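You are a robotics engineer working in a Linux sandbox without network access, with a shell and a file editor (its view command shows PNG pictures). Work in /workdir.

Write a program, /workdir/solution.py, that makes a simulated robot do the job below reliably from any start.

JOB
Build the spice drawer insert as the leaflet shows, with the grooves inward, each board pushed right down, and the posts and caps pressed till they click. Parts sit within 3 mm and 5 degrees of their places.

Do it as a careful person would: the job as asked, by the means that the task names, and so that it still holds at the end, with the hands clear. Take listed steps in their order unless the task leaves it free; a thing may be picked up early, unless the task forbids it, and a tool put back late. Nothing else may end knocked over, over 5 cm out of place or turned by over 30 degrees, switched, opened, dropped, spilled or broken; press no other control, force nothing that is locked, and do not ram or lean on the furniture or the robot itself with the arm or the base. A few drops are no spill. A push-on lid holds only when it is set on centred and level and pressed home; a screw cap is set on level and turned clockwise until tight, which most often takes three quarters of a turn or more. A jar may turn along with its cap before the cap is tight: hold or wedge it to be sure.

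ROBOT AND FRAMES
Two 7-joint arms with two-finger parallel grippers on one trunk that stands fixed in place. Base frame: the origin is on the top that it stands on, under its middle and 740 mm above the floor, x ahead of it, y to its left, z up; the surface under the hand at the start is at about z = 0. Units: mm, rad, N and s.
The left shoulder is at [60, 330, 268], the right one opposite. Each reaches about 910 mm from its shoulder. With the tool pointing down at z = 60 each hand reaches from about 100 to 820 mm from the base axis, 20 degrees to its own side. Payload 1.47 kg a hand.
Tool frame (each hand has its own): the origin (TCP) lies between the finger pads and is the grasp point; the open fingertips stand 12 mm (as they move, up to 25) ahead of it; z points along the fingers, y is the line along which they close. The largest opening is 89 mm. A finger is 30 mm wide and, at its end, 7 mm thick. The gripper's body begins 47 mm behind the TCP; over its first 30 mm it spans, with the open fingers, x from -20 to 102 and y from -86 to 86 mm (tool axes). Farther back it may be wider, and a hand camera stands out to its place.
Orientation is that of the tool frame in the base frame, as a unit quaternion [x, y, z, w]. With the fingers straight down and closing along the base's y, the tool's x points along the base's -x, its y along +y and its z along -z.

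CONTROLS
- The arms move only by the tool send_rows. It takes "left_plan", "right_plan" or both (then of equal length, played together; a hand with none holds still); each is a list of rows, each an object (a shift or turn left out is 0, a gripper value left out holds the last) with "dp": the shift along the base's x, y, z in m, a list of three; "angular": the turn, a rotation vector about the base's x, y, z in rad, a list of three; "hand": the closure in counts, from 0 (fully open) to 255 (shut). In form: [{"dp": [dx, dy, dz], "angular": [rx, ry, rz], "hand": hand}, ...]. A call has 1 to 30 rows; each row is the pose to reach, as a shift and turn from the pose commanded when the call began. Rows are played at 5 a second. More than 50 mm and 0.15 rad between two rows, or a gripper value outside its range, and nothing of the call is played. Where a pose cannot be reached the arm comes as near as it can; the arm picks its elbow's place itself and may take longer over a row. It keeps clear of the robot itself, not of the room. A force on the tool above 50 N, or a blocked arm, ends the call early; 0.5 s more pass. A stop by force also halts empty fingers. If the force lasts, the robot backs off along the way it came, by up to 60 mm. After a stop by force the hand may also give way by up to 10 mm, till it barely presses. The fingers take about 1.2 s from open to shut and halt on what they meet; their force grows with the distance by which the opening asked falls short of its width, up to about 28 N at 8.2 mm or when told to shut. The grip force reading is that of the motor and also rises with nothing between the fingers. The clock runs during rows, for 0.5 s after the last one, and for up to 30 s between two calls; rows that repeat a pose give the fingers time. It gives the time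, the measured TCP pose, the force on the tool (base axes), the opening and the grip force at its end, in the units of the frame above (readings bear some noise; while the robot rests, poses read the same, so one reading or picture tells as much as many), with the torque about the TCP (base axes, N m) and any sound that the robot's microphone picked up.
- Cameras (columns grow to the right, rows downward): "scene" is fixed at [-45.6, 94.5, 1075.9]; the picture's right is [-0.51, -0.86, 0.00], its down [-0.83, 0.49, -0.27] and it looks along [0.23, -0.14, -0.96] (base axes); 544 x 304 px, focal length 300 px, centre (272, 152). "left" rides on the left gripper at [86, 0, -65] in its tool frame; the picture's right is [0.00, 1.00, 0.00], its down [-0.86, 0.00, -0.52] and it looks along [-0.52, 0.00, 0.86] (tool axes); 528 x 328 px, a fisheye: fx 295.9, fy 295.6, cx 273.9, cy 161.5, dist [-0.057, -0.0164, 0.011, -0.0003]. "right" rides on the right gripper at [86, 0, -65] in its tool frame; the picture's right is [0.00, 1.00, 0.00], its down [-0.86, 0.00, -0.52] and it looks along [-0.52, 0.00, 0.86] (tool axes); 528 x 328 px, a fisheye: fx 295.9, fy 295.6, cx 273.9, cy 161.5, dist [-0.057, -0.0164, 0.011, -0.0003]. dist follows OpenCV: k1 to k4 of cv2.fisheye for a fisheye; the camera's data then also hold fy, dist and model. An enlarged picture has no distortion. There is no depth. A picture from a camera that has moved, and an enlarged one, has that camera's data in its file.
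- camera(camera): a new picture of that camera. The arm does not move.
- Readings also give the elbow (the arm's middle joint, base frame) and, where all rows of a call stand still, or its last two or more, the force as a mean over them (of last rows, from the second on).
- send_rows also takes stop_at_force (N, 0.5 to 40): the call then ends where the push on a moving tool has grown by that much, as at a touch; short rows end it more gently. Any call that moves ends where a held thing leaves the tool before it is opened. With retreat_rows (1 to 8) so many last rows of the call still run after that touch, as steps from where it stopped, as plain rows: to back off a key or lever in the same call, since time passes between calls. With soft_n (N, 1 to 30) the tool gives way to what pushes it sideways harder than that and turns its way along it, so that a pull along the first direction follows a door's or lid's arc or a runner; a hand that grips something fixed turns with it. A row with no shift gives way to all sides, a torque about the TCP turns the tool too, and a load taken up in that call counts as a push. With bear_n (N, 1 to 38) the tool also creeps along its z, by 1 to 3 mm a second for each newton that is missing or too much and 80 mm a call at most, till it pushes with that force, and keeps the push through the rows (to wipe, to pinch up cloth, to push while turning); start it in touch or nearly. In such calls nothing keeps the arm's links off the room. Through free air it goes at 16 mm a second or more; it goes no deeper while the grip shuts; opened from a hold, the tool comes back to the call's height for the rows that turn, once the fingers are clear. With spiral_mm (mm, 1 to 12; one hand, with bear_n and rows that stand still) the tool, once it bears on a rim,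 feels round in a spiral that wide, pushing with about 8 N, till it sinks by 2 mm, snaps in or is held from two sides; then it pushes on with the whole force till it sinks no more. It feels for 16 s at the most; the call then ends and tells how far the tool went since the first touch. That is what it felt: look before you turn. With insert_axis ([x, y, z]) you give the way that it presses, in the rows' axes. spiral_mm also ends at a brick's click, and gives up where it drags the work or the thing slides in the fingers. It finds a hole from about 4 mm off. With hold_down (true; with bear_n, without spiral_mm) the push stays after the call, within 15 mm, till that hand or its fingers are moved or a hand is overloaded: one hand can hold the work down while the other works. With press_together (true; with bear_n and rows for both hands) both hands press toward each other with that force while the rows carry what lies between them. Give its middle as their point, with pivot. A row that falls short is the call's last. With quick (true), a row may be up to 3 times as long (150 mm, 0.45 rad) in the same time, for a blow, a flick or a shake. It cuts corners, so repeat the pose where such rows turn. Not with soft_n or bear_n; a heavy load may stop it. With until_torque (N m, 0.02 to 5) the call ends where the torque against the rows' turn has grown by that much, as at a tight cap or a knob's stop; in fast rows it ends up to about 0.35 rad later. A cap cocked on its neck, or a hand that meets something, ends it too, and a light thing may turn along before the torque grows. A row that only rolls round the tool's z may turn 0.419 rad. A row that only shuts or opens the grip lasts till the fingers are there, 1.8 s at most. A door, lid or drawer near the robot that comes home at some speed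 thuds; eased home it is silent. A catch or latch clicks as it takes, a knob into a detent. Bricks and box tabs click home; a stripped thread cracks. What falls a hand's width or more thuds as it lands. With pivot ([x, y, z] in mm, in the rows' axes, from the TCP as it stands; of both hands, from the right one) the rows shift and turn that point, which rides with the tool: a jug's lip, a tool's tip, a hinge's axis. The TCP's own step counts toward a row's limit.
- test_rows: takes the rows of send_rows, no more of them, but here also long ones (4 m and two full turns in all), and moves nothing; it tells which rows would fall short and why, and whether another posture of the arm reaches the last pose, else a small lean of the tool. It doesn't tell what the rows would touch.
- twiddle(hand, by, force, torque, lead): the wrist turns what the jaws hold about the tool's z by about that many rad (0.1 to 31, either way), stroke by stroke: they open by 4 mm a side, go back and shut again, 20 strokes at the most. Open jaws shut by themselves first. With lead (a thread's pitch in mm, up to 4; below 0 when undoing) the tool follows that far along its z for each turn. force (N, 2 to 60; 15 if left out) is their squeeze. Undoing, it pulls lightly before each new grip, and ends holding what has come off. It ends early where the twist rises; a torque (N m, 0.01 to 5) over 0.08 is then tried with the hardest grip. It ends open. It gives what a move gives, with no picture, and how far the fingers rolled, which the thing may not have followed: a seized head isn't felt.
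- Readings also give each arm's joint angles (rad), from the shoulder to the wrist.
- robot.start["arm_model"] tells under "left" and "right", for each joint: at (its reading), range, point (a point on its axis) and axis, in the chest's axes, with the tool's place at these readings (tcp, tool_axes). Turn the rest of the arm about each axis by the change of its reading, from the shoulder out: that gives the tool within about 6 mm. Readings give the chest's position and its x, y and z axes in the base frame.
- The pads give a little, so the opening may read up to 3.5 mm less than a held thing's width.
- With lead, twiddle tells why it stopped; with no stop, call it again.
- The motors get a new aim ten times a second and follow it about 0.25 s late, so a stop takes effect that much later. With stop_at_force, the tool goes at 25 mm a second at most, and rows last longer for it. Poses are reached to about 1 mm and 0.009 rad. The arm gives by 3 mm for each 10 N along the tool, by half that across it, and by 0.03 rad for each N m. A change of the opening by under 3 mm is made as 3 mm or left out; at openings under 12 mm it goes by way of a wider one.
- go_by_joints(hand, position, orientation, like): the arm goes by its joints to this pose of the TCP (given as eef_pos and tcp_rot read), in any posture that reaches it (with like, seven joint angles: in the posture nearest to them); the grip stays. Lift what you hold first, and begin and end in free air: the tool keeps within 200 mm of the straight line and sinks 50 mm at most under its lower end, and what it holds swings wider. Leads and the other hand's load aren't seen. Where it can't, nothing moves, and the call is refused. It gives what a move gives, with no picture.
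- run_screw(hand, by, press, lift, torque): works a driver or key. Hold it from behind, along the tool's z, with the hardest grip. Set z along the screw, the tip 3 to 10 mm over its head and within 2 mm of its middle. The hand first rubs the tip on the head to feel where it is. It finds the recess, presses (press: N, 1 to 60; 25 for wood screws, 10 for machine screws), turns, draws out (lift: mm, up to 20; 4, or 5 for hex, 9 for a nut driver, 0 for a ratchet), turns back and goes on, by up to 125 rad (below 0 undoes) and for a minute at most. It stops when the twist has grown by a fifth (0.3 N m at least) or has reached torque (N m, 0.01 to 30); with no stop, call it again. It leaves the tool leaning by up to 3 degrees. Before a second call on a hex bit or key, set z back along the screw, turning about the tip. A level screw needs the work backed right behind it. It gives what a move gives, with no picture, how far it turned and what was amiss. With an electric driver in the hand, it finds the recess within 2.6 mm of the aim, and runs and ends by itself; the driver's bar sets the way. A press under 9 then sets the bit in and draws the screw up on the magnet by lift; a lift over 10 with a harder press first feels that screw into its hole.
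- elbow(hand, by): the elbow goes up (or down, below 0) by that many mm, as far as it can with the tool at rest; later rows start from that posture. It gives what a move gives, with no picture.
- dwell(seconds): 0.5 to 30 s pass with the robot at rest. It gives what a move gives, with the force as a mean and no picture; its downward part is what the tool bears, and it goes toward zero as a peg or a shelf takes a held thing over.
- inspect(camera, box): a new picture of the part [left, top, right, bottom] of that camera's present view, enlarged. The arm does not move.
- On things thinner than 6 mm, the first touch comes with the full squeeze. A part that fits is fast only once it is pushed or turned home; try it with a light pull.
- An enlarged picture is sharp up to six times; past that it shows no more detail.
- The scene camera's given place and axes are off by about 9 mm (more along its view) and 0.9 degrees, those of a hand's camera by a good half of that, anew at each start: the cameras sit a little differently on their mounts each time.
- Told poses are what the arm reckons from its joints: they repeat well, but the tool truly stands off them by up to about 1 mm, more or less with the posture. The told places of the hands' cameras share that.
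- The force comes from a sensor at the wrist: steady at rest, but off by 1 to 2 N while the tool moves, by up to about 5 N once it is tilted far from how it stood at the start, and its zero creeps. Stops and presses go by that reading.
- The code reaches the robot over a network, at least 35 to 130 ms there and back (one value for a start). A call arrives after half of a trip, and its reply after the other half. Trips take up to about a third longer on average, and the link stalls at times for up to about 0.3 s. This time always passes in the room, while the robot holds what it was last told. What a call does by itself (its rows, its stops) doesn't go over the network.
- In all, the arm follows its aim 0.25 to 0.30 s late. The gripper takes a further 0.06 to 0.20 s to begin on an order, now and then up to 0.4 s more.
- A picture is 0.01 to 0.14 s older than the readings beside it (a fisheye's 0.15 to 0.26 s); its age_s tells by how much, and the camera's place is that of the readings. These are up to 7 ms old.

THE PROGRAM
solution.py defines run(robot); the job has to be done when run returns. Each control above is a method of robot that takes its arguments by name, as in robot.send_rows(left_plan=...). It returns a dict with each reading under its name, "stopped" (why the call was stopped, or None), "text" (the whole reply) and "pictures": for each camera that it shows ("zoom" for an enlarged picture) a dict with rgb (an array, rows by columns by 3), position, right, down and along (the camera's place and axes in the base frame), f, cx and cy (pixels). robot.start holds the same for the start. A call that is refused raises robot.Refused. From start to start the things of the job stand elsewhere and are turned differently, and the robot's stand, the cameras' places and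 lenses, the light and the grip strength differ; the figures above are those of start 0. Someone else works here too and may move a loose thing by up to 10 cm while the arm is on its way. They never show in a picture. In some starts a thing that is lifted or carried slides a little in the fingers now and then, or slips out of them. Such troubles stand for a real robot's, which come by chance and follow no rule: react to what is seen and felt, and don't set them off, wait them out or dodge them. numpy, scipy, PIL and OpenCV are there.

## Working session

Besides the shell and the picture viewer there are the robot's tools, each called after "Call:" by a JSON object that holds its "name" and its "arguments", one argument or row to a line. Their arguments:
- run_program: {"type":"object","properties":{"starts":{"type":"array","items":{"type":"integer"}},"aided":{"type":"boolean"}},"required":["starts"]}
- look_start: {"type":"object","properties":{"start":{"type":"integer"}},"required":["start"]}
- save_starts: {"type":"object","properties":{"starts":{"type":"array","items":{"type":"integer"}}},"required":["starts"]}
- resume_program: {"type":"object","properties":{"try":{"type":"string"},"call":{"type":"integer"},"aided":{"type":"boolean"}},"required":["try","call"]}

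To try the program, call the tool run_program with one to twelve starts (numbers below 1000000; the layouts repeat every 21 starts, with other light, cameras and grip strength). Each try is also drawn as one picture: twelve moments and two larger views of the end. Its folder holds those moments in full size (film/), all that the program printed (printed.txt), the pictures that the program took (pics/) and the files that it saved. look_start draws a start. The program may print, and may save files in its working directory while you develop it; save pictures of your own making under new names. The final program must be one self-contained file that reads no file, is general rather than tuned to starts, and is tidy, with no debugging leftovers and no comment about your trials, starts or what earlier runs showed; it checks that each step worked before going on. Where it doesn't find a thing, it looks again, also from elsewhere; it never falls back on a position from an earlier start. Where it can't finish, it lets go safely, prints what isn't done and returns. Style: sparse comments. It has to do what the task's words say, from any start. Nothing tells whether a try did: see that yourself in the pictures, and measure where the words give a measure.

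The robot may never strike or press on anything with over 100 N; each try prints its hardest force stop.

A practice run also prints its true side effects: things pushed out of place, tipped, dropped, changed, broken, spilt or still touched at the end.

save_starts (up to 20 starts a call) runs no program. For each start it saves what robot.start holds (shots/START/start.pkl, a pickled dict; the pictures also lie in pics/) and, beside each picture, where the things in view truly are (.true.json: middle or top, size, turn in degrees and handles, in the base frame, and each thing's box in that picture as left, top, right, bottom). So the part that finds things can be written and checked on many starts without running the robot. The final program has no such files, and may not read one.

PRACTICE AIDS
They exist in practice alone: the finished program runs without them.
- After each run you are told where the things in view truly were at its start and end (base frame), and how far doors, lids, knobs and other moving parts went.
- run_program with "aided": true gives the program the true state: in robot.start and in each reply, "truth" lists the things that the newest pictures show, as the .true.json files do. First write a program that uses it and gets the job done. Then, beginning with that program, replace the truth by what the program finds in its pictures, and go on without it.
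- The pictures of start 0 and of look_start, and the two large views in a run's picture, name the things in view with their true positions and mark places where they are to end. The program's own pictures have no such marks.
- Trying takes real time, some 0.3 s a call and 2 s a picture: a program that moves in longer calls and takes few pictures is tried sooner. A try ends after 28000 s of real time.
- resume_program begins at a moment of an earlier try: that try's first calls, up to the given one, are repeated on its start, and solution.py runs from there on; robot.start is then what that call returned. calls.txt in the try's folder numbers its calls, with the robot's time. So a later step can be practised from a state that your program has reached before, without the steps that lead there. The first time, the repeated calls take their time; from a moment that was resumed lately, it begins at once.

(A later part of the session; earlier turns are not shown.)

```bash
cd /workdir && sed -n 520,880p src/f_job.py
```

```text
                points = apply(thing.pose, summit(kind) + [(x * half[0], y, 0) for x in (0, 0.5, -0.5) for y in (0, 4, -4)])
            try:
                self.touch(arm, thing, points, -2 if pushed else 10, shift * (1 + 0.1 * pushed))
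            except Trouble:
                self.withdraw()
                continue
            log('drag', kind.name, thing.pose[:3, 3], pushed, heading, shift)
            self.tried.update(['drag', ('drag', heading)])
            with contextlib.suppress(Short):
                if pushed:
                    arm.follow([moved(arm.aim, *(1.1 * shift))], 5, stop_at_force=12)
                else:
                    arm.send([arm.aim] * 2, bear_n=8)
                    arm.follow([moved(arm.aim, *shift)], 4, bear_n=8)
            log('dragged', arm.pose[:3, 3], arm.force)
            arm.follow([moved(arm.aim, *(-0.05 * shift * pushed + (0, 0, 5)))])
            arm.rise(55)
            thing.pose = moved(thing.pose, *shift)
            return True
        return False

    @staticmethod
    def room(point, relief):
        """How far the point is from all that rises above a finger's reach, with low things counting as farther off."""
        P = grid(around(frame(point), 150), 6.0, point[2]).reshape(-1, 3)
        heights = relief.depths(P, 2)
        return np.min(norm(P - point) * (1 + 60 / heights.clip(1)), where=heights > 3, initial=150)

    def hover(self, arm, targets, grip, opening, height, hand=None):
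        """Takes the hand to a height above the target that suits best, and gives that choice."""
        relief = self.relief()
        self.park(self.arms[arm is self.left])
        for _ in range(2):
            choices = self.ranked(arm, relief, targets, grip, opening)
            for choice in choices[:12] + choices[12::len(choices) // 12 + 1]:
                if self.approach(arm, choice.tool, opening, arm.load, relief):
                    self.above(arm, choice.tool, height, hand, hand)
                    arm.clicked = False
                    return choice
            self.home(arm)
        raise Trouble(f'the {arm.name} hand cannot get to its place')

    def bring(self, arm, targets, height):
        return self.hover(arm, targets, inv(arm.load.pose), arm.width + 9, height).tag

    def seats(self, kind, seat):
        return [(0, self.base @ seat @ turn, seat @ turn) for turn in kind.turns]

    def spots(self, kind, near_to, count, cork=True):
        """Free places for a part, each in twelve turns: on the cork or on the table, whichever is wished for first."""
        relief, body = self.relief(), skin(posed(kind.rest, kind.body), 8)
        body = np.concatenate([body + (x, y, 2) for x, y in rect(18, 18)] + [body + (0, 0, 2)])
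        inner = [self.base @ flat(x, y) for y in (0, 45, -45) for x in (0, 50, -50, 85, -85)]
        outer = sorted((flat(x, y) for x in range(180, 520, 40) for y in range(-660, 330, 40)), key=lambda T: norm(gap(T, near_to)[0]))
        poses = (T @ flat(0, 0, yaw) for T in (inner + outer if cork else outer + inner) for yaw in range(0, 360, 30))
        free = (T @ kind.rest for T in poses if relief.depth(apply(T, body * (1, 1, 0) + (0, 0, 2)), 2) < 0)
        return list(itertools.islice(free, count))

    def places(self, kind, near_to):
        """Targets for setting a part down as it is."""
        spots = self.spots(kind, near_to, 300, cork=isinstance(kind, Small))
        return [(k / 24, T, resting(kind, T)) for k, T in enumerate(spots)]

    def align(self, arm, seat, height):
        """Brings the load to a height above its seat, going by what the camera shows; gives the tool's final goal."""
        for _ in range(3):
            view, load = arm.look(), arm.load
            if not self.track(arm, view):
                raise Lost('the base is not where it was')
            if load.kind in BOARDS:
                T, share = fit([view], load.kind.held, view.tool @ load.pose, LEVEL, (3, 1.5, 0.8, 0.5))
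                log('in hand', *gap(load.pose, inv(view.tool) @ T) * np.array([[1], [1000]]), round(share, 2), data=(load.kind.name, load.pose))
                if share > 0.6:
                    load.pose = inv(view.tool) @ T
            load.doubt = 1
            goal = self.base @ seat @ inv(load.pose)
            d, w = gap(arm.pose, moved(goal, dz=height))
            log('align', d, 1000 * w)
            if np.abs(d).max() > 3:
                arm.follow([at_height(goal, arm.aim[2, 3])], 15)
                if arm.follow([moved(goal, dz=height)], 5, stop_at_force=3):
                    raise Trouble(f'a {load.kind.name} met something above its seat')
                continue
            step = np.r_[d, w] * (np.abs(np.r_[d, w]) > (0.75, 0.75, 3, 0.007, 0.007, 0.0055))
            if not step.any():
                break
            arm.send([nudged(arm.aim, step)])
        return moved(arm.aim, dz=goal[2, 3] - arm.pose[2, 3])

    def lower(self, arm, goal, force):
        """Goes down toward the goal until something resists; gives the height that is left."""
        arm.follow([moved(goal, dz=-2)], 5, stop_at_force=force)
        log('lower', round(arm.pose[2, 3] - goal[2, 3], 1), arm.force, arm.torque, arm.clicked)
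        return arm.pose[2, 3] - goal[2, 3]

    def rub(self, arm, middle, radius, start):
        """Rubs the load round a circle on what it rests on."""
        middle = at_height(middle, arm.pose[2, 3] - 3)
        arm.send([middle] + [moved(middle, *(rot('z', start + a) @ (radius, 0, 0))) for a in range(0, 361, 30)] + [middle])
        log('rub', radius, round(middle[2, 3] + 3 - arm.pose[2, 3], 1), arm.force)

    def sink(self, arm, goal):
        """Lowers a post or a cap to its catch, rubbing it round in growing circles while it rests on the rim."""
        kind = arm.load.kind
        for k, (radius, start) in enumerate(RUBS):
            height = self.lower(arm, goal, 5)
            if height < kind.rim - 3.5 or arm.clicked:
                return
            if height > kind.rim + 3:
                break
            goal = goal if k else at_height(arm.aim, goal[2, 3])
            self.rub(arm, goal, radius, start)
        raise Trouble(f'a {kind.name} did not go in')

    def yielded(self, arm, dz):
        """Moves up or down a little, giving way to the side so that what is pressed stays upright."""
        side = np.clip(arm.force[:2] / 2.5, -1.2, 1.2) * (np.abs(arm.force[:2]) > 2)
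        arm.send([moved(arm.aim, *side, dz)])

    def press(self, arm, force, lowest):
        """Presses down in steps, up to the force or a click."""
        for _ in range(20):
            if arm.clicked or arm.force[2] > force - 2 or arm.pose[2, 3] < lowest:
                break
            self.yielded(arm, -np.clip((force - arm.force[2]) / 8, 1.2, 2.2))
            log('press', round(arm.pose[2, 3], 1), arm.force, arm.clicked)

    def release(self, arm, height=70):
        arm.load = None
        for _ in range(3):
            if arm.force[2] > 8:
                self.yielded(arm, (arm.force[2] - 3) / 5)
        arm.open_to(min(arm.width + 9.5, OPEN))
        arm.rise(height)

    def put_down(self, arm, targets=None):
        """Sets the load down on one of the targets, or as it is on a free place close by."""
        kind = arm.load.kind
        choice = self.hover(arm, targets or self.places(kind, arm.pose), inv(arm.load.pose), arm.width + 9, 45)
        if self.lower(arm, moved(choice.tool, dz=-18), 2.5) > 55:
            raise Trouble(f'a {kind.name} met something on its way down')
        if not isinstance(kind, Small):
            self.press(arm, 10, choice.tool[2, 3] - 20)
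        if isinstance(kind, Fallen) and kind.inverted:
            self.release(arm, 12)
            arm.follow([moved(arm.aim, *(35 * arm.aim[:3, 1] + (0, 0, 12)))], 5, hand=40)
            raise Lost(f'a {kind.name} that was upside down has been laid flat')
        self.loose.append(choice.tag)
        self.release(arm)

    def hand_over(self, giver):
        """Turns a board that is held by its edges upright in the air, where the other hand takes it by its faces."""
        taker, board, held = self.arms[giver is self.left], giver.load.kind.board, giver.load.pose @ giver.load.kind.straight
        point = np.array([390, -230 * giver.side, 220])
        out = np.degrees(np.arctan2(*(point - giver.shoulder)[1::-1]))
        self.go(giver, max((frame(point, wrist(out - roll, 0, roll)) for roll in (90, -90)), key=lambda T: (T @ held)[2, 2]))
        thing = astray(board, giver.pose @ held)
        grasps = [Grasp(abs(x) / 30, pinch((x, 0, board.height - 10), yaw, 0), board.width, 28, 1)
                  for x in np.arange(-70, 71, 10) for yaw in (0, 180) if norm(apply(thing.pose, (x, 0, 0))[:2] - point[:2]) > 58]
        try:
            giver.parked = True
            grasp = self.hover(taker, [(g.cost, thing.pose @ g.pose, g) for g in grasps], np.eye(4), 28, 110, 28).tag
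        finally:
            giver.parked = False
        self.grasp(taker, thing, grasp, soft_n=4)
        giver.load = None
        giver.open_to(giver.width + 20)
        giver.follow([giver.aim @ frame((0, 0, -100))], 14)
        return taker

    def recover(self, thing):
        """Takes up a board that lies astray and sets it down upright, or at least flat in the open."""
        kind = thing.kind
        arm = self.pick(kind, [(0, moved(thing.pose, dz=80), None)])
        if kind.flat and kind.square and arm.width > kind.board.height - 5 and self.tried['hand over'] < 3:
            self.tried['hand over'] += 1
            arm = self.hand_over(arm)
        self.put_down(arm)

    def stand_post(self):
        """Lifts a lying post and stands it on the base's cork, or lays it there if the hand cannot turn it up."""
        targets = [(k / 50, T @ LYING.upright, Thing(STANDING, T)) for k, T in enumerate(self.spots(STANDING, self.base, 36))]
        targets += [(20, T, Thing(LYING, T)) for T in self.spots(LYING, self.base, 12)]
        self.put_down(self.pick(LYING, targets), targets)

    def level(self, arm):
        """Rests a board on a flat place, which levels it in the fingers and tells how far it has slid down in them."""
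        spots = self.spots(arm.load.kind, arm.pose, 72)
        choice = self.hover(arm, [(k / 12, T, None) for k, T in enumerate(spots)], inv(arm.load.pose), arm.width + 9, 45)
        self.lower(arm, moved(choice.tool, dz=-6), 7)
        self.press(arm, 12, choice.tool[2, 3] - 8)
        if arm.force[2] < 5:
            raise Trouble('a board did not come to rest')
        T = arm.pose @ arm.load.pose
        log('levelled', round(T[2, 3] - choice.part[2, 3], 1))
        arm.load = Thing(arm.load.kind, inv(arm.pose) @ flat(T[0, 3], T[1, 3], yaw_of(T), choice.part[2, 3]))
        arm.rise(20)

    def fit_board(self, kind, seat):
        arm = self.pick(kind, self.seats(kind, seat))
        if arm.load.doubt:
            self.level(arm)
        seat = self.bring(arm, self.seats(kind, seat), 95)
        goal = self.align(arm, seat, 70)
        goal = Entry(arm, goal).run()
        height = self.lower(arm, goal, 8)
        for radius, start in RUBS[1:6]:
            if height > 18:
                self.rub(arm, arm.aim, radius, start)
            if height > 1.5:
                height = self.lower(arm, at_height(arm.aim, goal[2, 3]), 8)
        self.press(arm, 14, goal[2, 3] - 4)
        height = arm.pose[2, 3] - goal[2, 3]
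        if height > 18:
            raise Trouble(f'a {kind.name} stuck on its way down')
        self.fitted.append(Thing(kind, seat, doubt=abs(height) > 1.2 or arm.force[2] < 8))
        self.release(arm)

    def fit_small(self, kind, seat):
        """Presses a post into its socket, or a cap onto its post."""
        arm = self.busy()
        if arm and arm.load.doubt:
            self.put_down(arm)
        for _ in range(4):
            if kind is STANDING and not any(thing and thing.kind is kind for thing in self.loose + [arm.load for arm in self.arms]):
                self.stand_post()
        arm = self.pick(kind, self.seats(kind, seat))
        seat = self.bring(arm, self.seats(kind, seat), kind.rim + 45)
        goal = self.align(arm, seat, kind.rim + 4)
        self.sink(arm, goal)
        self.press(arm, 40, goal[2, 3] - kind.give)
        if not arm.clicked and arm.force[2] < 5:
            raise Lost(f'a {kind.name} found no seat')
        self.fitted.append(Thing(kind, seat, doubt=3))
        self.release(arm)
        self.fitted[-1].doubt *= not arm.clicked

    def press_home(self, thing):
        """Presses a part that may not be home with the shut fingertips, which also feel how high it stands."""
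        arm, board = self.right, thing.kind in BOARDS
        goal = self.touch(arm, thing, apply(self.base @ thing.pose, [summit(thing.kind)]), 0)
        self.press(arm, 22 if board else 47, goal[2, 3] - 4)
        height, force = arm.pose[2, 3] - goal[2, 3], arm.force[2]
        log('home', thing.kind.name, round(height, 1), force, arm.clicked)
        arm.rise(60)
        if height < -3:
            self.fitted.remove(thing)
            raise Lost(f'a {thing.kind.name} is not on its seat')
        if not arm.clicked and (height > 2.5 or force < (18 if board else 42)):
            raise Trouble(f'a {thing.kind.name} is not home')
        thing.doubt = 0 if arm.clicked else thing.doubt - 1

    def make_room(self):
        """Slides the base a little where a corner lies too close to the arm's column."""
        arm, relief = self.right, Relief(self.ground, [b for thing in self.loose for b in thing.boxes()])
        rim = skin([box((-150, -110, 6), (150, 110, 6))], 5)
        rim = rim[~within(np.eye(4), rim, 149, 109)]

        def worth(T):
            room = norm(apply(T, np.c_[SOCKETS, np.zeros(4)])[:, :2] - arm.shoulder[:2]).min()
            return min(room, 150) - 0.1 * norm(gap(self.base, T)[0]) - 0.3 * abs(wrap(yaw_of(T) - yaw_of(self.base)))

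        poses = [moved(self.base @ flat(0, 0, yaw), dx, dy) for yaw in range(-18, 19, 3)
                 for dx in range(-36, 37, 4) for dy in range(-36, 37, 4) if np.hypot(dx, dy) <= 36]
        for T in sorted(poses, key=worth, reverse=True):
            if worth(T) < worth(self.base) + 10:
                return
            if relief.depth(apply(T, rim), 6) < 0 and relief.depth(apply(T, rim * (1, 1, 2)), 12) < 0 and all(
                    relief.depth(apply(blend(self.base, T, t), rim), 2) < 0 for t in (0.5, 0.75)):
                break
        log('slide', round(worth(self.base)), round(worth(T)), gap(self.base, T))
        hands = [frame(self.base[:3, 3] + (0, 0, tip_reach(OPEN)), wrist(yaw)) for yaw in range(-180, 180, 30)]
        relief = self.relief()
        hand = min(hands, key=lambda H: sum(arm.strain(Q) + relief.crowding(arm.points(moved(Q, dz=3), OPEN)) for Q in (H, T @ inv(self.base) @ H)))
        self.go(arm, moved(hand, dz=12), OPEN)
        self.lower(arm, moved(hand, dz=-3), 3)
        arm.send([arm.aim] * 3, bear_n=20)
        arm.follow([T @ inv(self.base) @ arm.aim], 4, 0.03, bear_n=20)
        self.base = self.settled = T
        arm.follow([moved(arm.aim, dz=30)], 8)
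        self.find_base(self.tour(arm, [view_pose(T[:3, 3], 330, -100, 24)]))
        log('slid', gap(T, self.base), round(worth(self.base)))

    def withdraw(self):
        """Lifts the hands out of whatever they were doing, the empty one first."""
        for arm in sorted(self.arms, key=lambda arm: arm.load is not None):
            if not arm.parked:
                if not arm.load:
                    arm.open_to(min(arm.width + 10, OPEN))
                arm.rise(np.clip((170 if arm.load else 330) - arm.aim[2, 3], 5, 90))

    def persist(self, action):
        """Does the action, and after a setback looks round as need be and does it again."""
        lost = False
        for k, turn in enumerate(TURNS):
            try:
                if k:
                    self.withdraw()
                if lost:
                    self.take_stock(turn)
                if k % 4 == 0 < k and self.busy():
                    self.put_down(self.busy())
                return action(turn)
            except Trouble as why:
                print('setback:', why)
                log('SETBACK', why)
                trouble, lost = why, isinstance(why, Lost) and self.ready
        raise trouble

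    def step(self):
        if self.fitted and self.fitted[-1].doubt:
            return self.press_home(self.fitted[-1])
        for thing in [self.busy().load] if self.busy() else self.loose[:]:
            if isinstance(thing.kind, Fallen):
                with contextlib.suppress(Stuck):
                    return self.recover(thing)
        if len(self.fitted) < 8 and not self.busy() and not near(self.base, self.settled, 15, 5):
            self.settled = self.base
            self.make_room()
        kind, seat = STEPS[len(self.fitted)]
        (self.fit_board if kind in BOARDS else self.fit_small)(kind, seat)
        self.tried.clear()

    def undone(self):
        return STEPS[sum(not thing.doubt for thing in self.fitted):]

    def build(self):
        if not self.ready:
            self.wake()
            self.persist(self.get_to_know)
        self.ready = True
        for _ in range(4 * len(STEPS)):
            if self.undone():
                self.persist(lambda _: self.step())

    def finish(self):
        """Sets down what is still held, takes the hands away and says what is left to do."""
        for action in (self.withdraw, lambda: self.busy() and self.put_down(self.busy()),
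                       lambda: self.park(self.left), lambda: self.park(self.right)):
            with contextlib.suppress(Trouble):
                action()
        left = collections.Counter(kind.name for kind, _ in self.undone())
        print('not fitted: ' + ', '.join(f'{n} x {name}' for name, n in left.items()) if left else 'the insert is built')


def run(robot):
    job = Job(robot)
    try:
        job.build()
    except Trouble as why:
        print('gave up:', why)
        log('TROUBLE', why)
    job.finish()
```

```bash
cd /workdir && cat src/b_see.py src/c_parts.py
```

```text
# ---------------------------------------------------------------- pictures

class Camera:
    """What is learnt about a hand camera: how it sits on its mount and how it shows the table's colour."""

    def __init__(self):
        self.mount = np.zeros(6)
        self.table = None


class View:
    """A hand camera's picture, with the tool pose that it was taken from."""

    def __init__(self, pic, camera, width):
        self.rgb = np.asarray(pic['rgb'], np.float32)
        u, _, v = np.linalg.svd(np.array([pic['right'], pic['down'], pic['along']], float).T)
        self.told = frame(pic['position'], u @ v)
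        self.tool = self.told @ inv(LENS)
        self.dist = pic.get('dist') if pic.get('model') == 'fisheye' else None
        self.f = np.array([pic['f'], pic.get('fy') or pic['f']], float)
        self.c = np.array([pic['cx'], pic['cy']], float) - (0.0 if self.dist is None else 0.45)
        self.size = np.array(self.rgb.shape[1::-1])
        self.blockers = posed(self.tool, finger_boxes(width))
        self.camera, self.maps, self.smalls = camera, {}, None
        if camera.table is None:
            camera.table = self.table_colour()

    @property
    def cam(self):
        return self.told @ twist(self.camera.mount)

    @property
    def eye(self):
        return self.cam[:3, 3]

    @property
    def area(self):
        """The part of the table that lies near enough to show well."""
        x, y, _ = self.eye
        return max(x - 260, TABLE[0]), min(x + 260, TABLE[1]), max(y - 240, TABLE[2]), min(y + 240, TABLE[3])

    def px(self, P, cam=None):
        cam = self.cam if cam is None else cam
        q = (np.asarray(P, float) - cam[:3, 3]) @ cam[:3, :3]
        if self.dist is None:
            return self.c + self.f * q[..., :2] / np.maximum(q[..., 2:], 1e-3)
        r = np.maximum(np.hypot(q[..., 0], q[..., 1]), 1e-9)
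        a = np.minimum(np.arctan2(r, q[..., 2]), 1.5)
        k, a2 = self.dist, a * a
        a = a * (1 + a2 * (k[0] + a2 * (k[1] + a2 * (k[2] + a2 * k[3]))))
        return self.c + self.f * q[..., :2] * (a / r)[..., None]

    def inside(self, uv, margin=1.0):
        ok = ((uv >= margin) & (uv <= self.size - 1 - margin)).all(-1)
        return ok if self.dist is None else ok & (norm(uv - self.c) < 285 - margin)

    def shows(self, P, margin=1.0, grow=2.0):
        P = np.asarray(P, float)
        return self.inside(self.px(P), margin) & ~hidden(self.eye, P, self.blockers, grow)

    def sample(self, image, uv):
        shape = uv.shape[:-1]
        uv = uv.reshape(-1, 2).astype(np.float32)
        n = len(uv)
        uv = np.concatenate([uv, np.zeros((1024 - n % 1024, 2), np.float32)]).reshape(-1, 1024, 2)
        out = cv2.remap(image, uv, None, cv2.INTER_LINEAR, borderMode=cv2.BORDER_REPLICATE)
        return out.reshape((-1,) + image.shape[2:])[:n].reshape(shape + image.shape[2:])

    def mean(self, kind, P):
        """The mean of a map over those of the points that show."""
        P = np.asarray(P, float).reshape(-1, 3)
        P = P[self.shows(P)]
        return float(self.sample(self[kind], self.px(P)).mean()) if len(P) else np.nan

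    def table_colour(self):
        P = grid((0, 600, -700, 380), 8.0, 0.0)
        c = np.log(self.sample(cv2.blur(self.rgb, (3, 3)), self.px(P))[self.shows(P)] + 2)
        c = c[c[:, 1] > np.percentile(c[:, 1], 25)]
        red = c[:, 0] - c[:, 1]
        return np.exp(np.median(c[np.abs(red - np.percentile(red, 15)) < 0.06], 0)).astype(np.float32)

    def __getitem__(self, kind):
        """A map of the picture, with the colours taken relative to the table's."""
        if not self.maps:
            rel = (self.rgb + 2) / self.camera.table
            r, g, b = np.log(cv2.GaussianBlur(rel, (0, 0), 0.7 if self.dist is not None else 1.5)).transpose(2, 0, 1)
            wood, grey = ramp(r - b, 0.14, 0.32), ramp((r + b) / 2 - g, 0.05, 0.14)
            table = (1 - wood) * (1 - grey)
            level = np.median(g[table > 0.8]) if (table > 0.8).mean() > 0.05 else 0.0
            dark, redness = ramp(level - g, 0.35, 0.7), r - g - 0.2 * (g - level)
            r, g, b = (rel / np.exp(level)).transpose(2, 0, 1)
            self.maps = dict(wood=wood, table=table, metal=grey * (1 - wood) * (1 - dark), black=grey * (1 - wood) * dark,
                             bright=0.55 * r + 0.35 * g + 0.1 * b, timber=r - 0.75 * b, steel=3 * (b - 0.85 * g),
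                             shade=-(r + g + b) / 3, pale=wood * (1 - dark), redness=redness, colour=np.dstack([r, g, b]))
        return np.ascontiguousarray(self.maps[kind], np.float32)


def ramp(x, lo, hi):
    return np.clip((x - lo) / (hi - lo), 0, 1)


def grid(area, res, z):
    x, y = np.meshgrid(np.arange(area[0], area[1], res), np.arange(area[2], area[3], res))
    return np.stack([x, y, np.full_like(x, z)], -1)


def around(T, r):
    return T[0, 3] - r, T[0, 3] + r, T[1, 3] - r, T[1, 3] + r


def rect(a, b, x=0.0, y=0.0):
    return np.array([(x - a, y - b), (x + a, y - b), (x + a, y + b), (x - a, y + b)], float)


def disc(r, n=24):
    a = np.arange(n) * 2 * np.pi / n
    return r * np.c_[np.cos(a), np.sin(a)]


def stencil(polygons, yaw, res, half):
    size = 2 * half + 1
    fine = np.zeros((4 * size, 4 * size), np.uint8)
    for p in polygons:
        uv = 4 * (p @ rot('z', yaw)[:2, :2].T / res + half) + 1.5
        cv2.fillPoly(fine, [np.round(16 * uv).astype(np.int32)], 255, shift=4)
    return cv2.resize(fine, (size, size), interpolation=cv2.INTER_AREA).astype(np.float32) / 255


def match(image, seen, P, cores, rims, yaws, apart, count=1):
    """Places on a level grid where the image is high within all cores and low in all rims, as (score, pose)."""
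    res = P[0, 1, 0] - P[0, 0, 0]
    half = int(max(norm(p).max() for p in cores + rims) / res) + 1
    seen = seen.astype(np.float32)
    best, turn = np.full(seen.shape, -1.0), np.zeros(seen.shape)

    def mean(kernel, unseen):
        weight = cv2.filter2D(seen, -1, kernel / kernel.sum(), borderType=cv2.BORDER_CONSTANT)
        total = cv2.filter2D(image * seen, -1, kernel / kernel.sum(), borderType=cv2.BORDER_CONSTANT)
        return np.where(weight > 0.5, total / np.maximum(weight, 0.5), unseen)

    for yaw in yaws:
        outside = 1 - stencil(cores, yaw, res, half)
        score = (np.min([mean(stencil([p], yaw, res, half), -9) for p in cores], 0)
                 - np.max([mean(stencil([p], yaw, res, half) * outside, 9) for p in rims], 0))
        turn, best = np.where(score > best, yaw, turn), np.maximum(score, best)
    found = []
    for _ in range(count):
        k = np.unravel_index(best.argmax(), best.shape)
        if best[k] > 0:
            found.append((float(best[k]), flat(P[k][0], P[k][1], turn[k], P[k][2])))
        best[norm(P[..., :2] - P[k][:2]) < apart] = -1
    return found


def scan(view, kind, area, res, z, *args):
    P = grid(area, res, z)
    return match(view.sample(view[kind], view.px(P)), view.shows(P), P, *args)


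class Outline:
    """Points on a thing's edges, with the edge's direction and the side on which the picture is higher."""

    def __init__(self, kind):
        self.kind = kind
        self.P, self.along, self.high = np.zeros((3, 0, 3))

    def line(self, a, b, high, step, trim=0.0):
        a, b = np.array(a, float), np.array(b, float)
        length = norm(b - a)
        n = max(1, round((length - 2 * trim) / step))
        t = trim + (np.arange(n) + 0.5) * (length - 2 * trim) / n
        along = np.tile((b - a) / length, (n, 1))
        self.P = np.r_[self.P, a + t[:, None] * along]
        self.along, self.high = np.r_[self.along, along], np.r_[self.high, np.tile(high, (n, 1))]
        return self

    def loop(self, polygon, z, step, sign=1, trim=0.0, skip=()):
        """The edges of a level, anticlockwise polygon; the picture is higher inside it if the sign is positive."""
        for k, (a, b) in enumerate(zip(polygon, np.roll(polygon, -1, 0))):
            if k not in skip:
                self.line((*a, z), (*b, z), sign * np.array([a[1] - b[1], b[0] - a[0], 0]) / norm(b - a), step, trim)
        return self


def silhouette(kind, corners, eye):
    """The outline of a convex body as seen from the eye; the picture is higher inside it."""
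    middle = corners.mean(0)
    axes = np.linalg.svd((middle - eye)[None])[2]
    q = (corners - eye) @ axes.T
    rim = corners[cv2.convexHull((q[:, 1:] / q[:, :1]).astype(np.float32), returnPoints=False)[:, 0]]
    outline = Outline(kind)
    for a, b in zip(rim, np.roll(rim, -1, 0)):
        n = np.cross(b - a, a - eye)
        outline.line(a, b, n * np.sign(n @ (middle - a)) / norm(n), 1.5)
    return outline


def find_edges(view, outline, T, reach, blockers=()):
    """Looks for each edge point within reach (mm) of its expected place.

    Gives the points tried, which of them were found, where in the picture, the normals there and pixels per mm.
    """
    P = apply(T, outline.P)
    uv = view.px(P)
    tried = np.flatnonzero(view.shows(P, 4, 1.0) & ~hidden(view.eye, P, blockers, 0.8))
    P, uv = P[tried], uv[tried]
    t = view.px(P + 0.1 * outline.along[tried] @ T[:3, :3].T) - uv
    t /= norm(t)[:, None] + 1e-9
    n = np.c_[-t[:, 1], t[:, 0]]
    scale = ((view.px(P + 0.1 * outline.high[tried] @ T[:3, :3].T) - uv) * n).sum(1) / 0.1
    n, scale = n * np.sign(scale)[:, None], np.abs(scale)
    radius = np.clip(reach * scale, 1.5, 45)
    s = np.arange(-radius.max(initial=2) - 4, radius.max(initial=2) + 4, 0.5)
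    xy = uv[:, None, None] + s[:, None, None] * n[:, None, None] + np.arange(-2.0, 3)[:, None] * t[:, None, None]
    slope = 2 * gaussian_filter1d(view.sample(view[outline.kind], xy).mean(2), 2 if view.dist is not None else 3, 1, order=1)
    slope = norm(slope) if outline.kind == 'colour' else slope
    peak = (slope >= np.roll(slope, 1, 1)) & (slope >= np.roll(slope, -1, 1)) & (np.abs(s) <= radius[:, None])
    k = (peak * np.sqrt(np.maximum(slope, 0)) * (1 - 0.5 * (s / radius[:, None]) ** 2)).argmax(1).clip(1, len(s) - 2)
    i = np.arange(len(k))
    a, b, c = slope[i, k - 1], slope[i, k], slope[i, k + 1]
    at = uv + n * (s[k] + 0.25 * np.clip((a - c) / np.minimum(a - 2 * b + c, -1e-9), -1, 1))[:, None]
    return tried, peak[i, k] & (b > 0.012) & view.inside(at, 2), at, n, scale


def fit(views, outline, T, free, reaches, blockers=(), camera=None):
    """Moves a thing (and the mount of a camera, if given) until its edges meet those in the pictures.

    The free motions are indices into its own shift and turn. Gives the pose and the share of edge points that agree.
    """
    free, share = list(free), 0.0
    for reach in reaches:
        seen = [(view, *find_edges(view, outline, T, reach, blockers)) for view in views]
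        if sum(ok.sum() for _, _, ok, *_ in seen) < 8:
            return T, 0.0

        def placed(x):
            v = np.zeros(6)
            v[free] = x[:len(free)]
            return T @ twist(v)

        def misses(x):
            out, Q = [], apply(placed(x), outline.P)
            for view, tried, ok, at, n, scale in seen:
                cam = view.told @ twist(x[-6:]) if camera else view.cam
                miss = ((view.px(Q[tried[ok]], cam) - at[ok]) * n[ok]).sum(1)
                out.append(miss / np.maximum(0.25 * reach * scale[ok], 0.4))
            return np.concatenate(out)

        x = np.r_[np.zeros(len(free)), camera.mount if camera else []]
        prior = np.r_[np.where(np.array(free) < 3, 0.5 / reach, 0.007), MOUNT_PRIOR if camera else []] ** 2
        miss = misses(x)
        J = np.stack([(misses(x + step) - miss) / 0.01 for step in 0.01 * np.eye(len(x))], 1)
        for k in range(8):
            Jw = J / (1 + (miss / max(1, 4 - k)) ** 2)[:, None]
            x = x - np.linalg.solve(Jw.T @ J + np.diag(prior), Jw.T @ miss + prior * x)
            miss = misses(x)
        T = placed(x)
        if camera:
            camera.mount = x[-6:]
        share = (np.abs(miss) < 2).sum() / sum(len(tried) for _, tried, *_ in seen)
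    return T, share


# ---------------------------------------------------------------- the parts

LEVEL = (0, 1, 5)
SOCKETS = np.array([(135, 95), (-135, 95), (-135, -95), (135, -95)], float)
BASE_TOP = 12.0
BASE_BODY = [box((-150, -110, -BASE_TOP), (150, 110, 0)), box((-128, -88, -1), (128, 88, 0))]

BASE_EDGES = Outline('bright').loop(rect(150, 110), 0, 5, trim=2).loop(rect(128, 88), 0.3, 5, -1, trim=2)
for corner in SOCKETS:
    BASE_EDGES.loop(rect(6.4, 6.4, *corner), 0, 2.2, -1, trim=2)

Grasp = collections.namedtuple('Grasp', 'cost pose width opening slack', defaults=[0])


def spot_base(view):
    found = scan(view, 'pale', (-60, 700, -560, 200), 5.0, BASE_TOP, [rect(150, 110)], [rect(168, 128)], range(0, 180, 3), 100)
    return found[0][1] if found and found[0][0] > 0.45 else None


def pinch(point, yaw, lean):
    """The tool pose that has the middle of the pads at the point."""
    R = wrist(yaw, lean)
    return frame(point - 12 * R[:, 2], R)


def low_pinch(x, yaw, lean, tip=TIP):
    """The tool pose that takes a low thing at x with the pads' ends, just clear of what it lies on."""
    R = wrist(yaw, lean)
    T = frame((x, 0, 0) - R @ (-9 * np.clip(lean / 30, -1, 1), 0, tip - 7), R)
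    return moved(T, dz=1.5 - apply(T, (-16 * np.sign(lean), 0, tip))[2])


class Thing:
    def __init__(self, kind, pose, doubt=0):
        self.kind, self.pose, self.doubt = kind, pose, doubt

    def boxes(self, T=np.eye(4)):
        return posed(T @ self.pose, self.kind.body)


def summit(kind):
    """The middle of the top of a part, in its own frame."""
    P = skin(kind.body, 3)
    return P[P[:, 2] > P[:, 2].max() - 1].mean(0)


class Board:
    """A kind of board. Its frame lies in the middle of the top edge, with x along it and y out of the grooved face."""
    hands = dict(left=4, right=0)

    def __init__(self, name, length, thick, height, holds, grooves=(), slots=(), slotted=1):
        self.name, self.length, self.width, self.height = name, length, thick, height
        self.grooves, self.slots, self.slotted = grooves, slots, slotted
        a, b = length / 2, thick / 2
        self.body = [box((-a, -b, -height), (a, b, 0))]
        self.rest = frame((0, 0, height))
        self.turns = [flat(0, 0, yaw) for yaw in ((0,) if grooves else (0, 180))]
        self.grasps = [Grasp(cost + abs(lean) / 5, flat(0, 0, yaw) @ pinch((-x, 0, -10), 0, lean), thick, thick + 16)
                       for cost, x in holds for lean in (0, 15, -15, 30) for yaw in ((0, 180) if grooves else (0,))]
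        self.map = 'bright' if grooves else 'timber'
        self.plain = Outline(self.map).loop(rect(a, b), 0, 4, trim=1, skip=(1, 3)).loop(rect(a, b), 0, 0.5, trim=1, skip=(0, 2))
        self.edges = Outline(self.map)
        ends = [-a] + [x + s * 4.2 for x in slots for s in (-1, 1) if slotted > 0] + [a]
        for x0, x1 in zip(ends[::2], ends[1::2]):
            top = rect((x1 - x0) / 2, b, (x0 + x1) / 2)
            self.edges.loop(top, 0, 0.6, trim=1, skip=(0, 2)).loop(top, 0, 2.5, trim=1, skip=(1, 2, 3) if grooves else (1, 3))
        if grooves:
            ends = [-a] + [x + s * 4.2 for x in grooves for s in (-1, 1)] + [a]
            for x0, x1 in zip(ends[::2], ends[1::2]):
                self.edges.line((x0, b, 0), (x1, b, 0), (0, -1, 0), 2.5, 1)
            for x in grooves:
                self.edges.loop(rect(4.2, 1.5, x, b - 1.5), 0, 0.4, -1, trim=0.7, skip=(2,))
        self.held = copy.copy(self.edges)
        self.held.kind = 'colour'

    def steps(self, view, T, shifts, margin):
        """How much the top's colour changes at either end, for each shift along the board; nan where an end is hidden."""
        x = np.add.outer(shifts, np.outer((1, -1), self.length / 2 + np.array([-6 - margin, -3 - margin, -margin, margin, 14, 18])))
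        P = apply(T, x[..., None] * (1, 0, 0))
        colours = view.sample(view['colour'], view.px(P))
        steps = norm(colours[:, :, 3:] - np.median(colours[:, :, :3], 2, keepdims=True)).min(2)
        return np.where(view.shows(P, 3).all(2), steps, np.nan)

    def spot(self, view, strip):
        """The pose of a board whose top is that strip, or None."""
        line = grid((-70, 70, 0, 1), 4.0, 0.0)
        if (view.mean('redness', apply(strip, line)) < 0.37) != bool(self.grooves):
            return None
        shifts = np.arange(60 - self.length / 2, self.length / 2 - 60)
        steps = gaussian_filter1d(np.nan_to_num(self.steps(view, strip, shifts, 2.0).min(1)), 1.5)
        return self.measure(view, strip @ frame((shifts[steps.argmax()], 0, 0)), 0.83) if steps.max() > 0.1 else None

    def measure(self, view, T, least=0.6):
        """The pose of the upright board, turned so that its grooves fit, or None."""
        T, _ = fit([view], self.plain if self.grooves else self.edges, T, LEVEL, (4, 2, 1.2))
        if self.grooves:
            notches = 0.0
            for x, s in itertools.product(self.grooves, (1, -1)):
                notch = grid((x - 1.5, x + 1.6, s * 2.7 - 0.5, s * 2.7 + 0.6), 0.5, 0.0)
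                before, at, after = (view.mean('bright', apply(T, notch + (dx, 0, 0))) for dx in (-9, 0, 9))
                notches += s * np.nan_to_num(before + after - 2 * at)
            if abs(notches) < 0.5:
                return None
            T = T @ flat(0, 0, 0 if notches > 0 else 180)
        T, share = fit([view], self.edges, T, LEVEL, (2.5, 1.5, 1))
        steps = self.steps(view, T, [0], 3.5)
        return T if share > least and (steps > 0.12).any() and not (steps < 0.12).any() else None


LONG_SIDE = Board('long side', 256, 8, 55, ((0, 0), (2, 25), (2, -40)), grooves=(-67.5, 0, 67.5))
SHORT_SIDE = Board('short side', 176, 8, 55, ((0, 12), (2, 35), (3, -20)), grooves=(-31.7, 31.7))
LONG_DIVIDER = Board('long divider', 266, 5, 50, ((0, 0), (2, 25)), slots=(-67.5, 0, 67.5))
SHORT_DIVIDER = Board('short divider', 186, 5, 50, ((0, 8), (2, 0)), slots=(-31.7, 31.7), slotted=-1)
BOARDS = LONG_SIDE, SHORT_SIDE, LONG_DIVIDER, SHORT_DIVIDER


def spot_strips(view, known):
    """Frames on long narrow strips of wood at the height of a board's top, other than the known boxes."""
    P = grid(view.area, 2.0, 52.0)
    image = view.sample(view['timber'], view.px(P))
    image = cv2.morphologyEx(cv2.GaussianBlur(image, (0, 0), 0.7), cv2.MORPH_TOPHAT, np.ones((7, 7)))
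    free = cv2.erode((view.shows(P) & ~hidden(view.eye, P, known, 2)).astype(np.uint8), np.ones((5, 5)))
    image = np.sqrt(image) * free * view.sample(view['wood'], view.px(P))
    size, peaks, strips = int(norm(image.shape)), [], []
    for yaw in range(180):
        M = cv2.getRotationMatrix2D((image.shape[1] / 2, image.shape[0] / 2), yaw, 1)
        M[:, 2] += (size - np.array(image.shape[::-1])) / 2
        scores, back = cv2.blur(cv2.warpAffine(image, M, (size, size)), (81, 3)), cv2.invertAffineTransform(M)
        peaks += [(scores[v, u], yaw, *(P[0, 0, :2] + 2 * back @ (u, v, 1))) for v, u in enumerate(scores.argmax(1)) if scores[v, u] > 0.2]
    for _, yaw, x, y in sorted(peaks, reverse=True):
        if len(strips) < 12 and not any(within(T, (x, y, 0), 130, 14) for T in strips):
            strips.append(flat(x, y, yaw, 52))
    return strips


def spot_boards(view, base, known, kinds):
    """The upright boards of those kinds that the view shows."""
    found = []
    for strip, kind in itertools.product(spot_strips(view, known) if kinds else (), kinds):
        z = kind.height + base[2, 3] * within(base, strip[:3, 3], 150, 110)
        T = kind.spot(view, moved(strip, *((strip[:3, 3] - view.eye) * (z - 52) / (52 - view.eye[2]))))
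        if T is not None:
            found.append(Thing(kind, T))
    return found


class Small:
    """A post or a cap in one of its attitudes. Its frame lies under its middle, on what it rests on."""
    hands, rest = dict(left=3, right=0), np.eye(4)

    def spot(self, view, area, floor=0.0, count=6, res=2.0, yaws=None):
        found = scan(view, self.map, area, res, floor + self.top, self.cores, self.rims, yaws or self.yaws, self.apart, count)
        return [(score, at_height(T, floor)) for score, T in found if score > self.least]

    def corners(self, T, grow):
        return apply(T, skin([(B, half + grow) for B, half in self.body], 100))


class Standing(Small):
    """A post on its tenon."""
    name, map, width, top, apart, least = 'post', 'metal', 22, 67, 25, 0.45
    body = [box((-11, -11, 11), (11, 11, 67)), box((-6, -6, 0), (6, 6, 11)), box((-4, -4, 67), (4, 4, 75))]
    cores = [rect(4, 4)] + [rect(2.5, 2.5, x, y) for x in (8, -8) for y in (8, -8)]
    rims = [rect(2, 13, x, 0) for x in (16, -16)] + [rect(13, 2, 0, y) for y in (16, -16)]
    yaws, rim, give = range(0, 90, 10), 11, 8
    turns = [flat(0, 0, yaw) for yaw in range(0, 360, 90)]
    grasps = [Grasp(abs(lean) / 12, pinch((0, 0, 50), 0, lean), 22, 38) for lean in (0, 15, -15, 30, -30, 45)]
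    edges = Outline('steel')
    for x, y in rect(7.85, 7.85):
        edges.loop(rect(2.9, 2.9, x, y), 67, 0.5, trim=1)

    def measure(self, view, T):
        T, _ = fit([view], self.edges, T, LEVEL, (2.5, 1.5, 1), posed(T, self.body[2:]))
        Q, share = fit([view], self.edges, T, (0, 1, 2, 5), (1, 1), posed(T, self.body[2:]))
        return None if share < 0.6 else Q if near(T, Q, 4, 3) else T


class Lying(Small):
    """A post on its side, with x toward its stud."""
    name, map, width, top, apart, least = 'post', 'metal', 22, 20, 30, 0.6
    body = [box((-26, -11, 0), (29, 11, 22)), box((-37, -6, 5), (37, 6, 17))]
    cores = [rect(14, 10, x) for x in (-14, 14)]
    rims = [rect(30, 3, 0, y) for y in (22, -22)] + [rect(3, 14, x, 0) for x in (47, -47)]
    yaws = range(0, 180, 10)
    turns, hands = [np.eye(4)], dict(left=0.5, right=0)
    upright = frame((11, 0, 37), rot('y', -90))
    grasps = [Grasp(cost + extra, low_pinch(12, yaw, lean), 22, opening) for extra, opening in ((0, 42), (2, 32))
              for cost, yaw, lean in ((0, 180, -30), (1, 180, -22), (3, 180, -14), (1, 0, 52), (2, 0, 60), (2, 0, 45))]
    grasps += [Grasp(abs(lean) / 12 + extra, low_pinch(0, yaw, lean), 22, opening) for extra, opening in ((1, 42), (3, 32))
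               for yaw, lean in ((0, 0), (180, 0), (0, 25), (180, 25), (180, 50), (180, 60), (0, -15), (0, -30))]
    grasps += [Grasp(6 + abs(lean) / 12, low_pinch(0, yaw, lean, tip_reach(75)), 75, 87)
               for yaw in (90, -90) for lean in (0, 15, -15, 30, -30, -36, 45, 55, 62)]
    edges = Outline('steel').loop(rect(5.5, 5.6, -31.5), 16.8, 0.5, trim=1, skip=(1,))
    for y in (7.85, -7.85):
        edges.loop(rect(27.4, 2.9, 1.5, y), 22, 0.5, trim=1, skip=(0, 2))
        edges.line((-25, np.sign(y) * 10.75, 22), (28, np.sign(y) * 10.75, 22), (0, -np.sign(y), 0), 2.5)

    def spot(self, view, *args):
        tenon = grid((-36, -29.9, -5, 5.1), 1.0, 14.0)
        return [(score, max((T, T @ flat(0, 0, 180)), key=lambda Q: np.nan_to_num(view.mean('steel', apply(Q, tenon)))))
                for score, T in super().spot(view, *args)]

    def measure(self, view, T):
        rails = [box((-24.5, -9, 0), (27.5, 9, 20))]
        fits = [fit([view], self.edges, Q, LEVEL, (4, 2.5, 1.5, 0.8, 0.6), posed(Q, rails)) for Q in (T, T @ flat(0, 0, 180))]
        (_, worse), (T, share) = sorted(fits, key=lambda f: f[1])
        return T if share > max(0.6, worse + 0.08) else None


class Cap(Small):
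    name, map, width, top, apart, least = 'cap', 'black', 27, 11, 25, 0.5
    body = [box((-13, -13, 0), (13, 13, 15))]
    cores, rims, yaws, rim, give = [disc(11)], [disc(22)], (0,), 8, 3
    turns = [flat(0, 0, yaw) for yaw in range(0, 360, 15)]
    grasps = [Grasp(abs(lean) / 12 + extra, low_pinch(0, 0, lean), 27, opening)
              for extra, opening in ((0, 43), (2, 35)) for lean in (0, 15, -15, 30, -30, 45)]
    shape = np.concatenate([np.c_[disc(r, 48), np.full(48, z)] for r, z in ((13.5, 0), (13.5, 11), (10.5, 15))])

    def measure(self, view, T):
        T, share = fit([view], silhouette('shade', self.shape, apply(inv(T), view.eye)), T, (0, 1), (4, 2.5, 1.5, 0.8))
        return T if share > 0.6 else None


STANDING, LYING, CAP = Standing(), Lying(), Cap()
```

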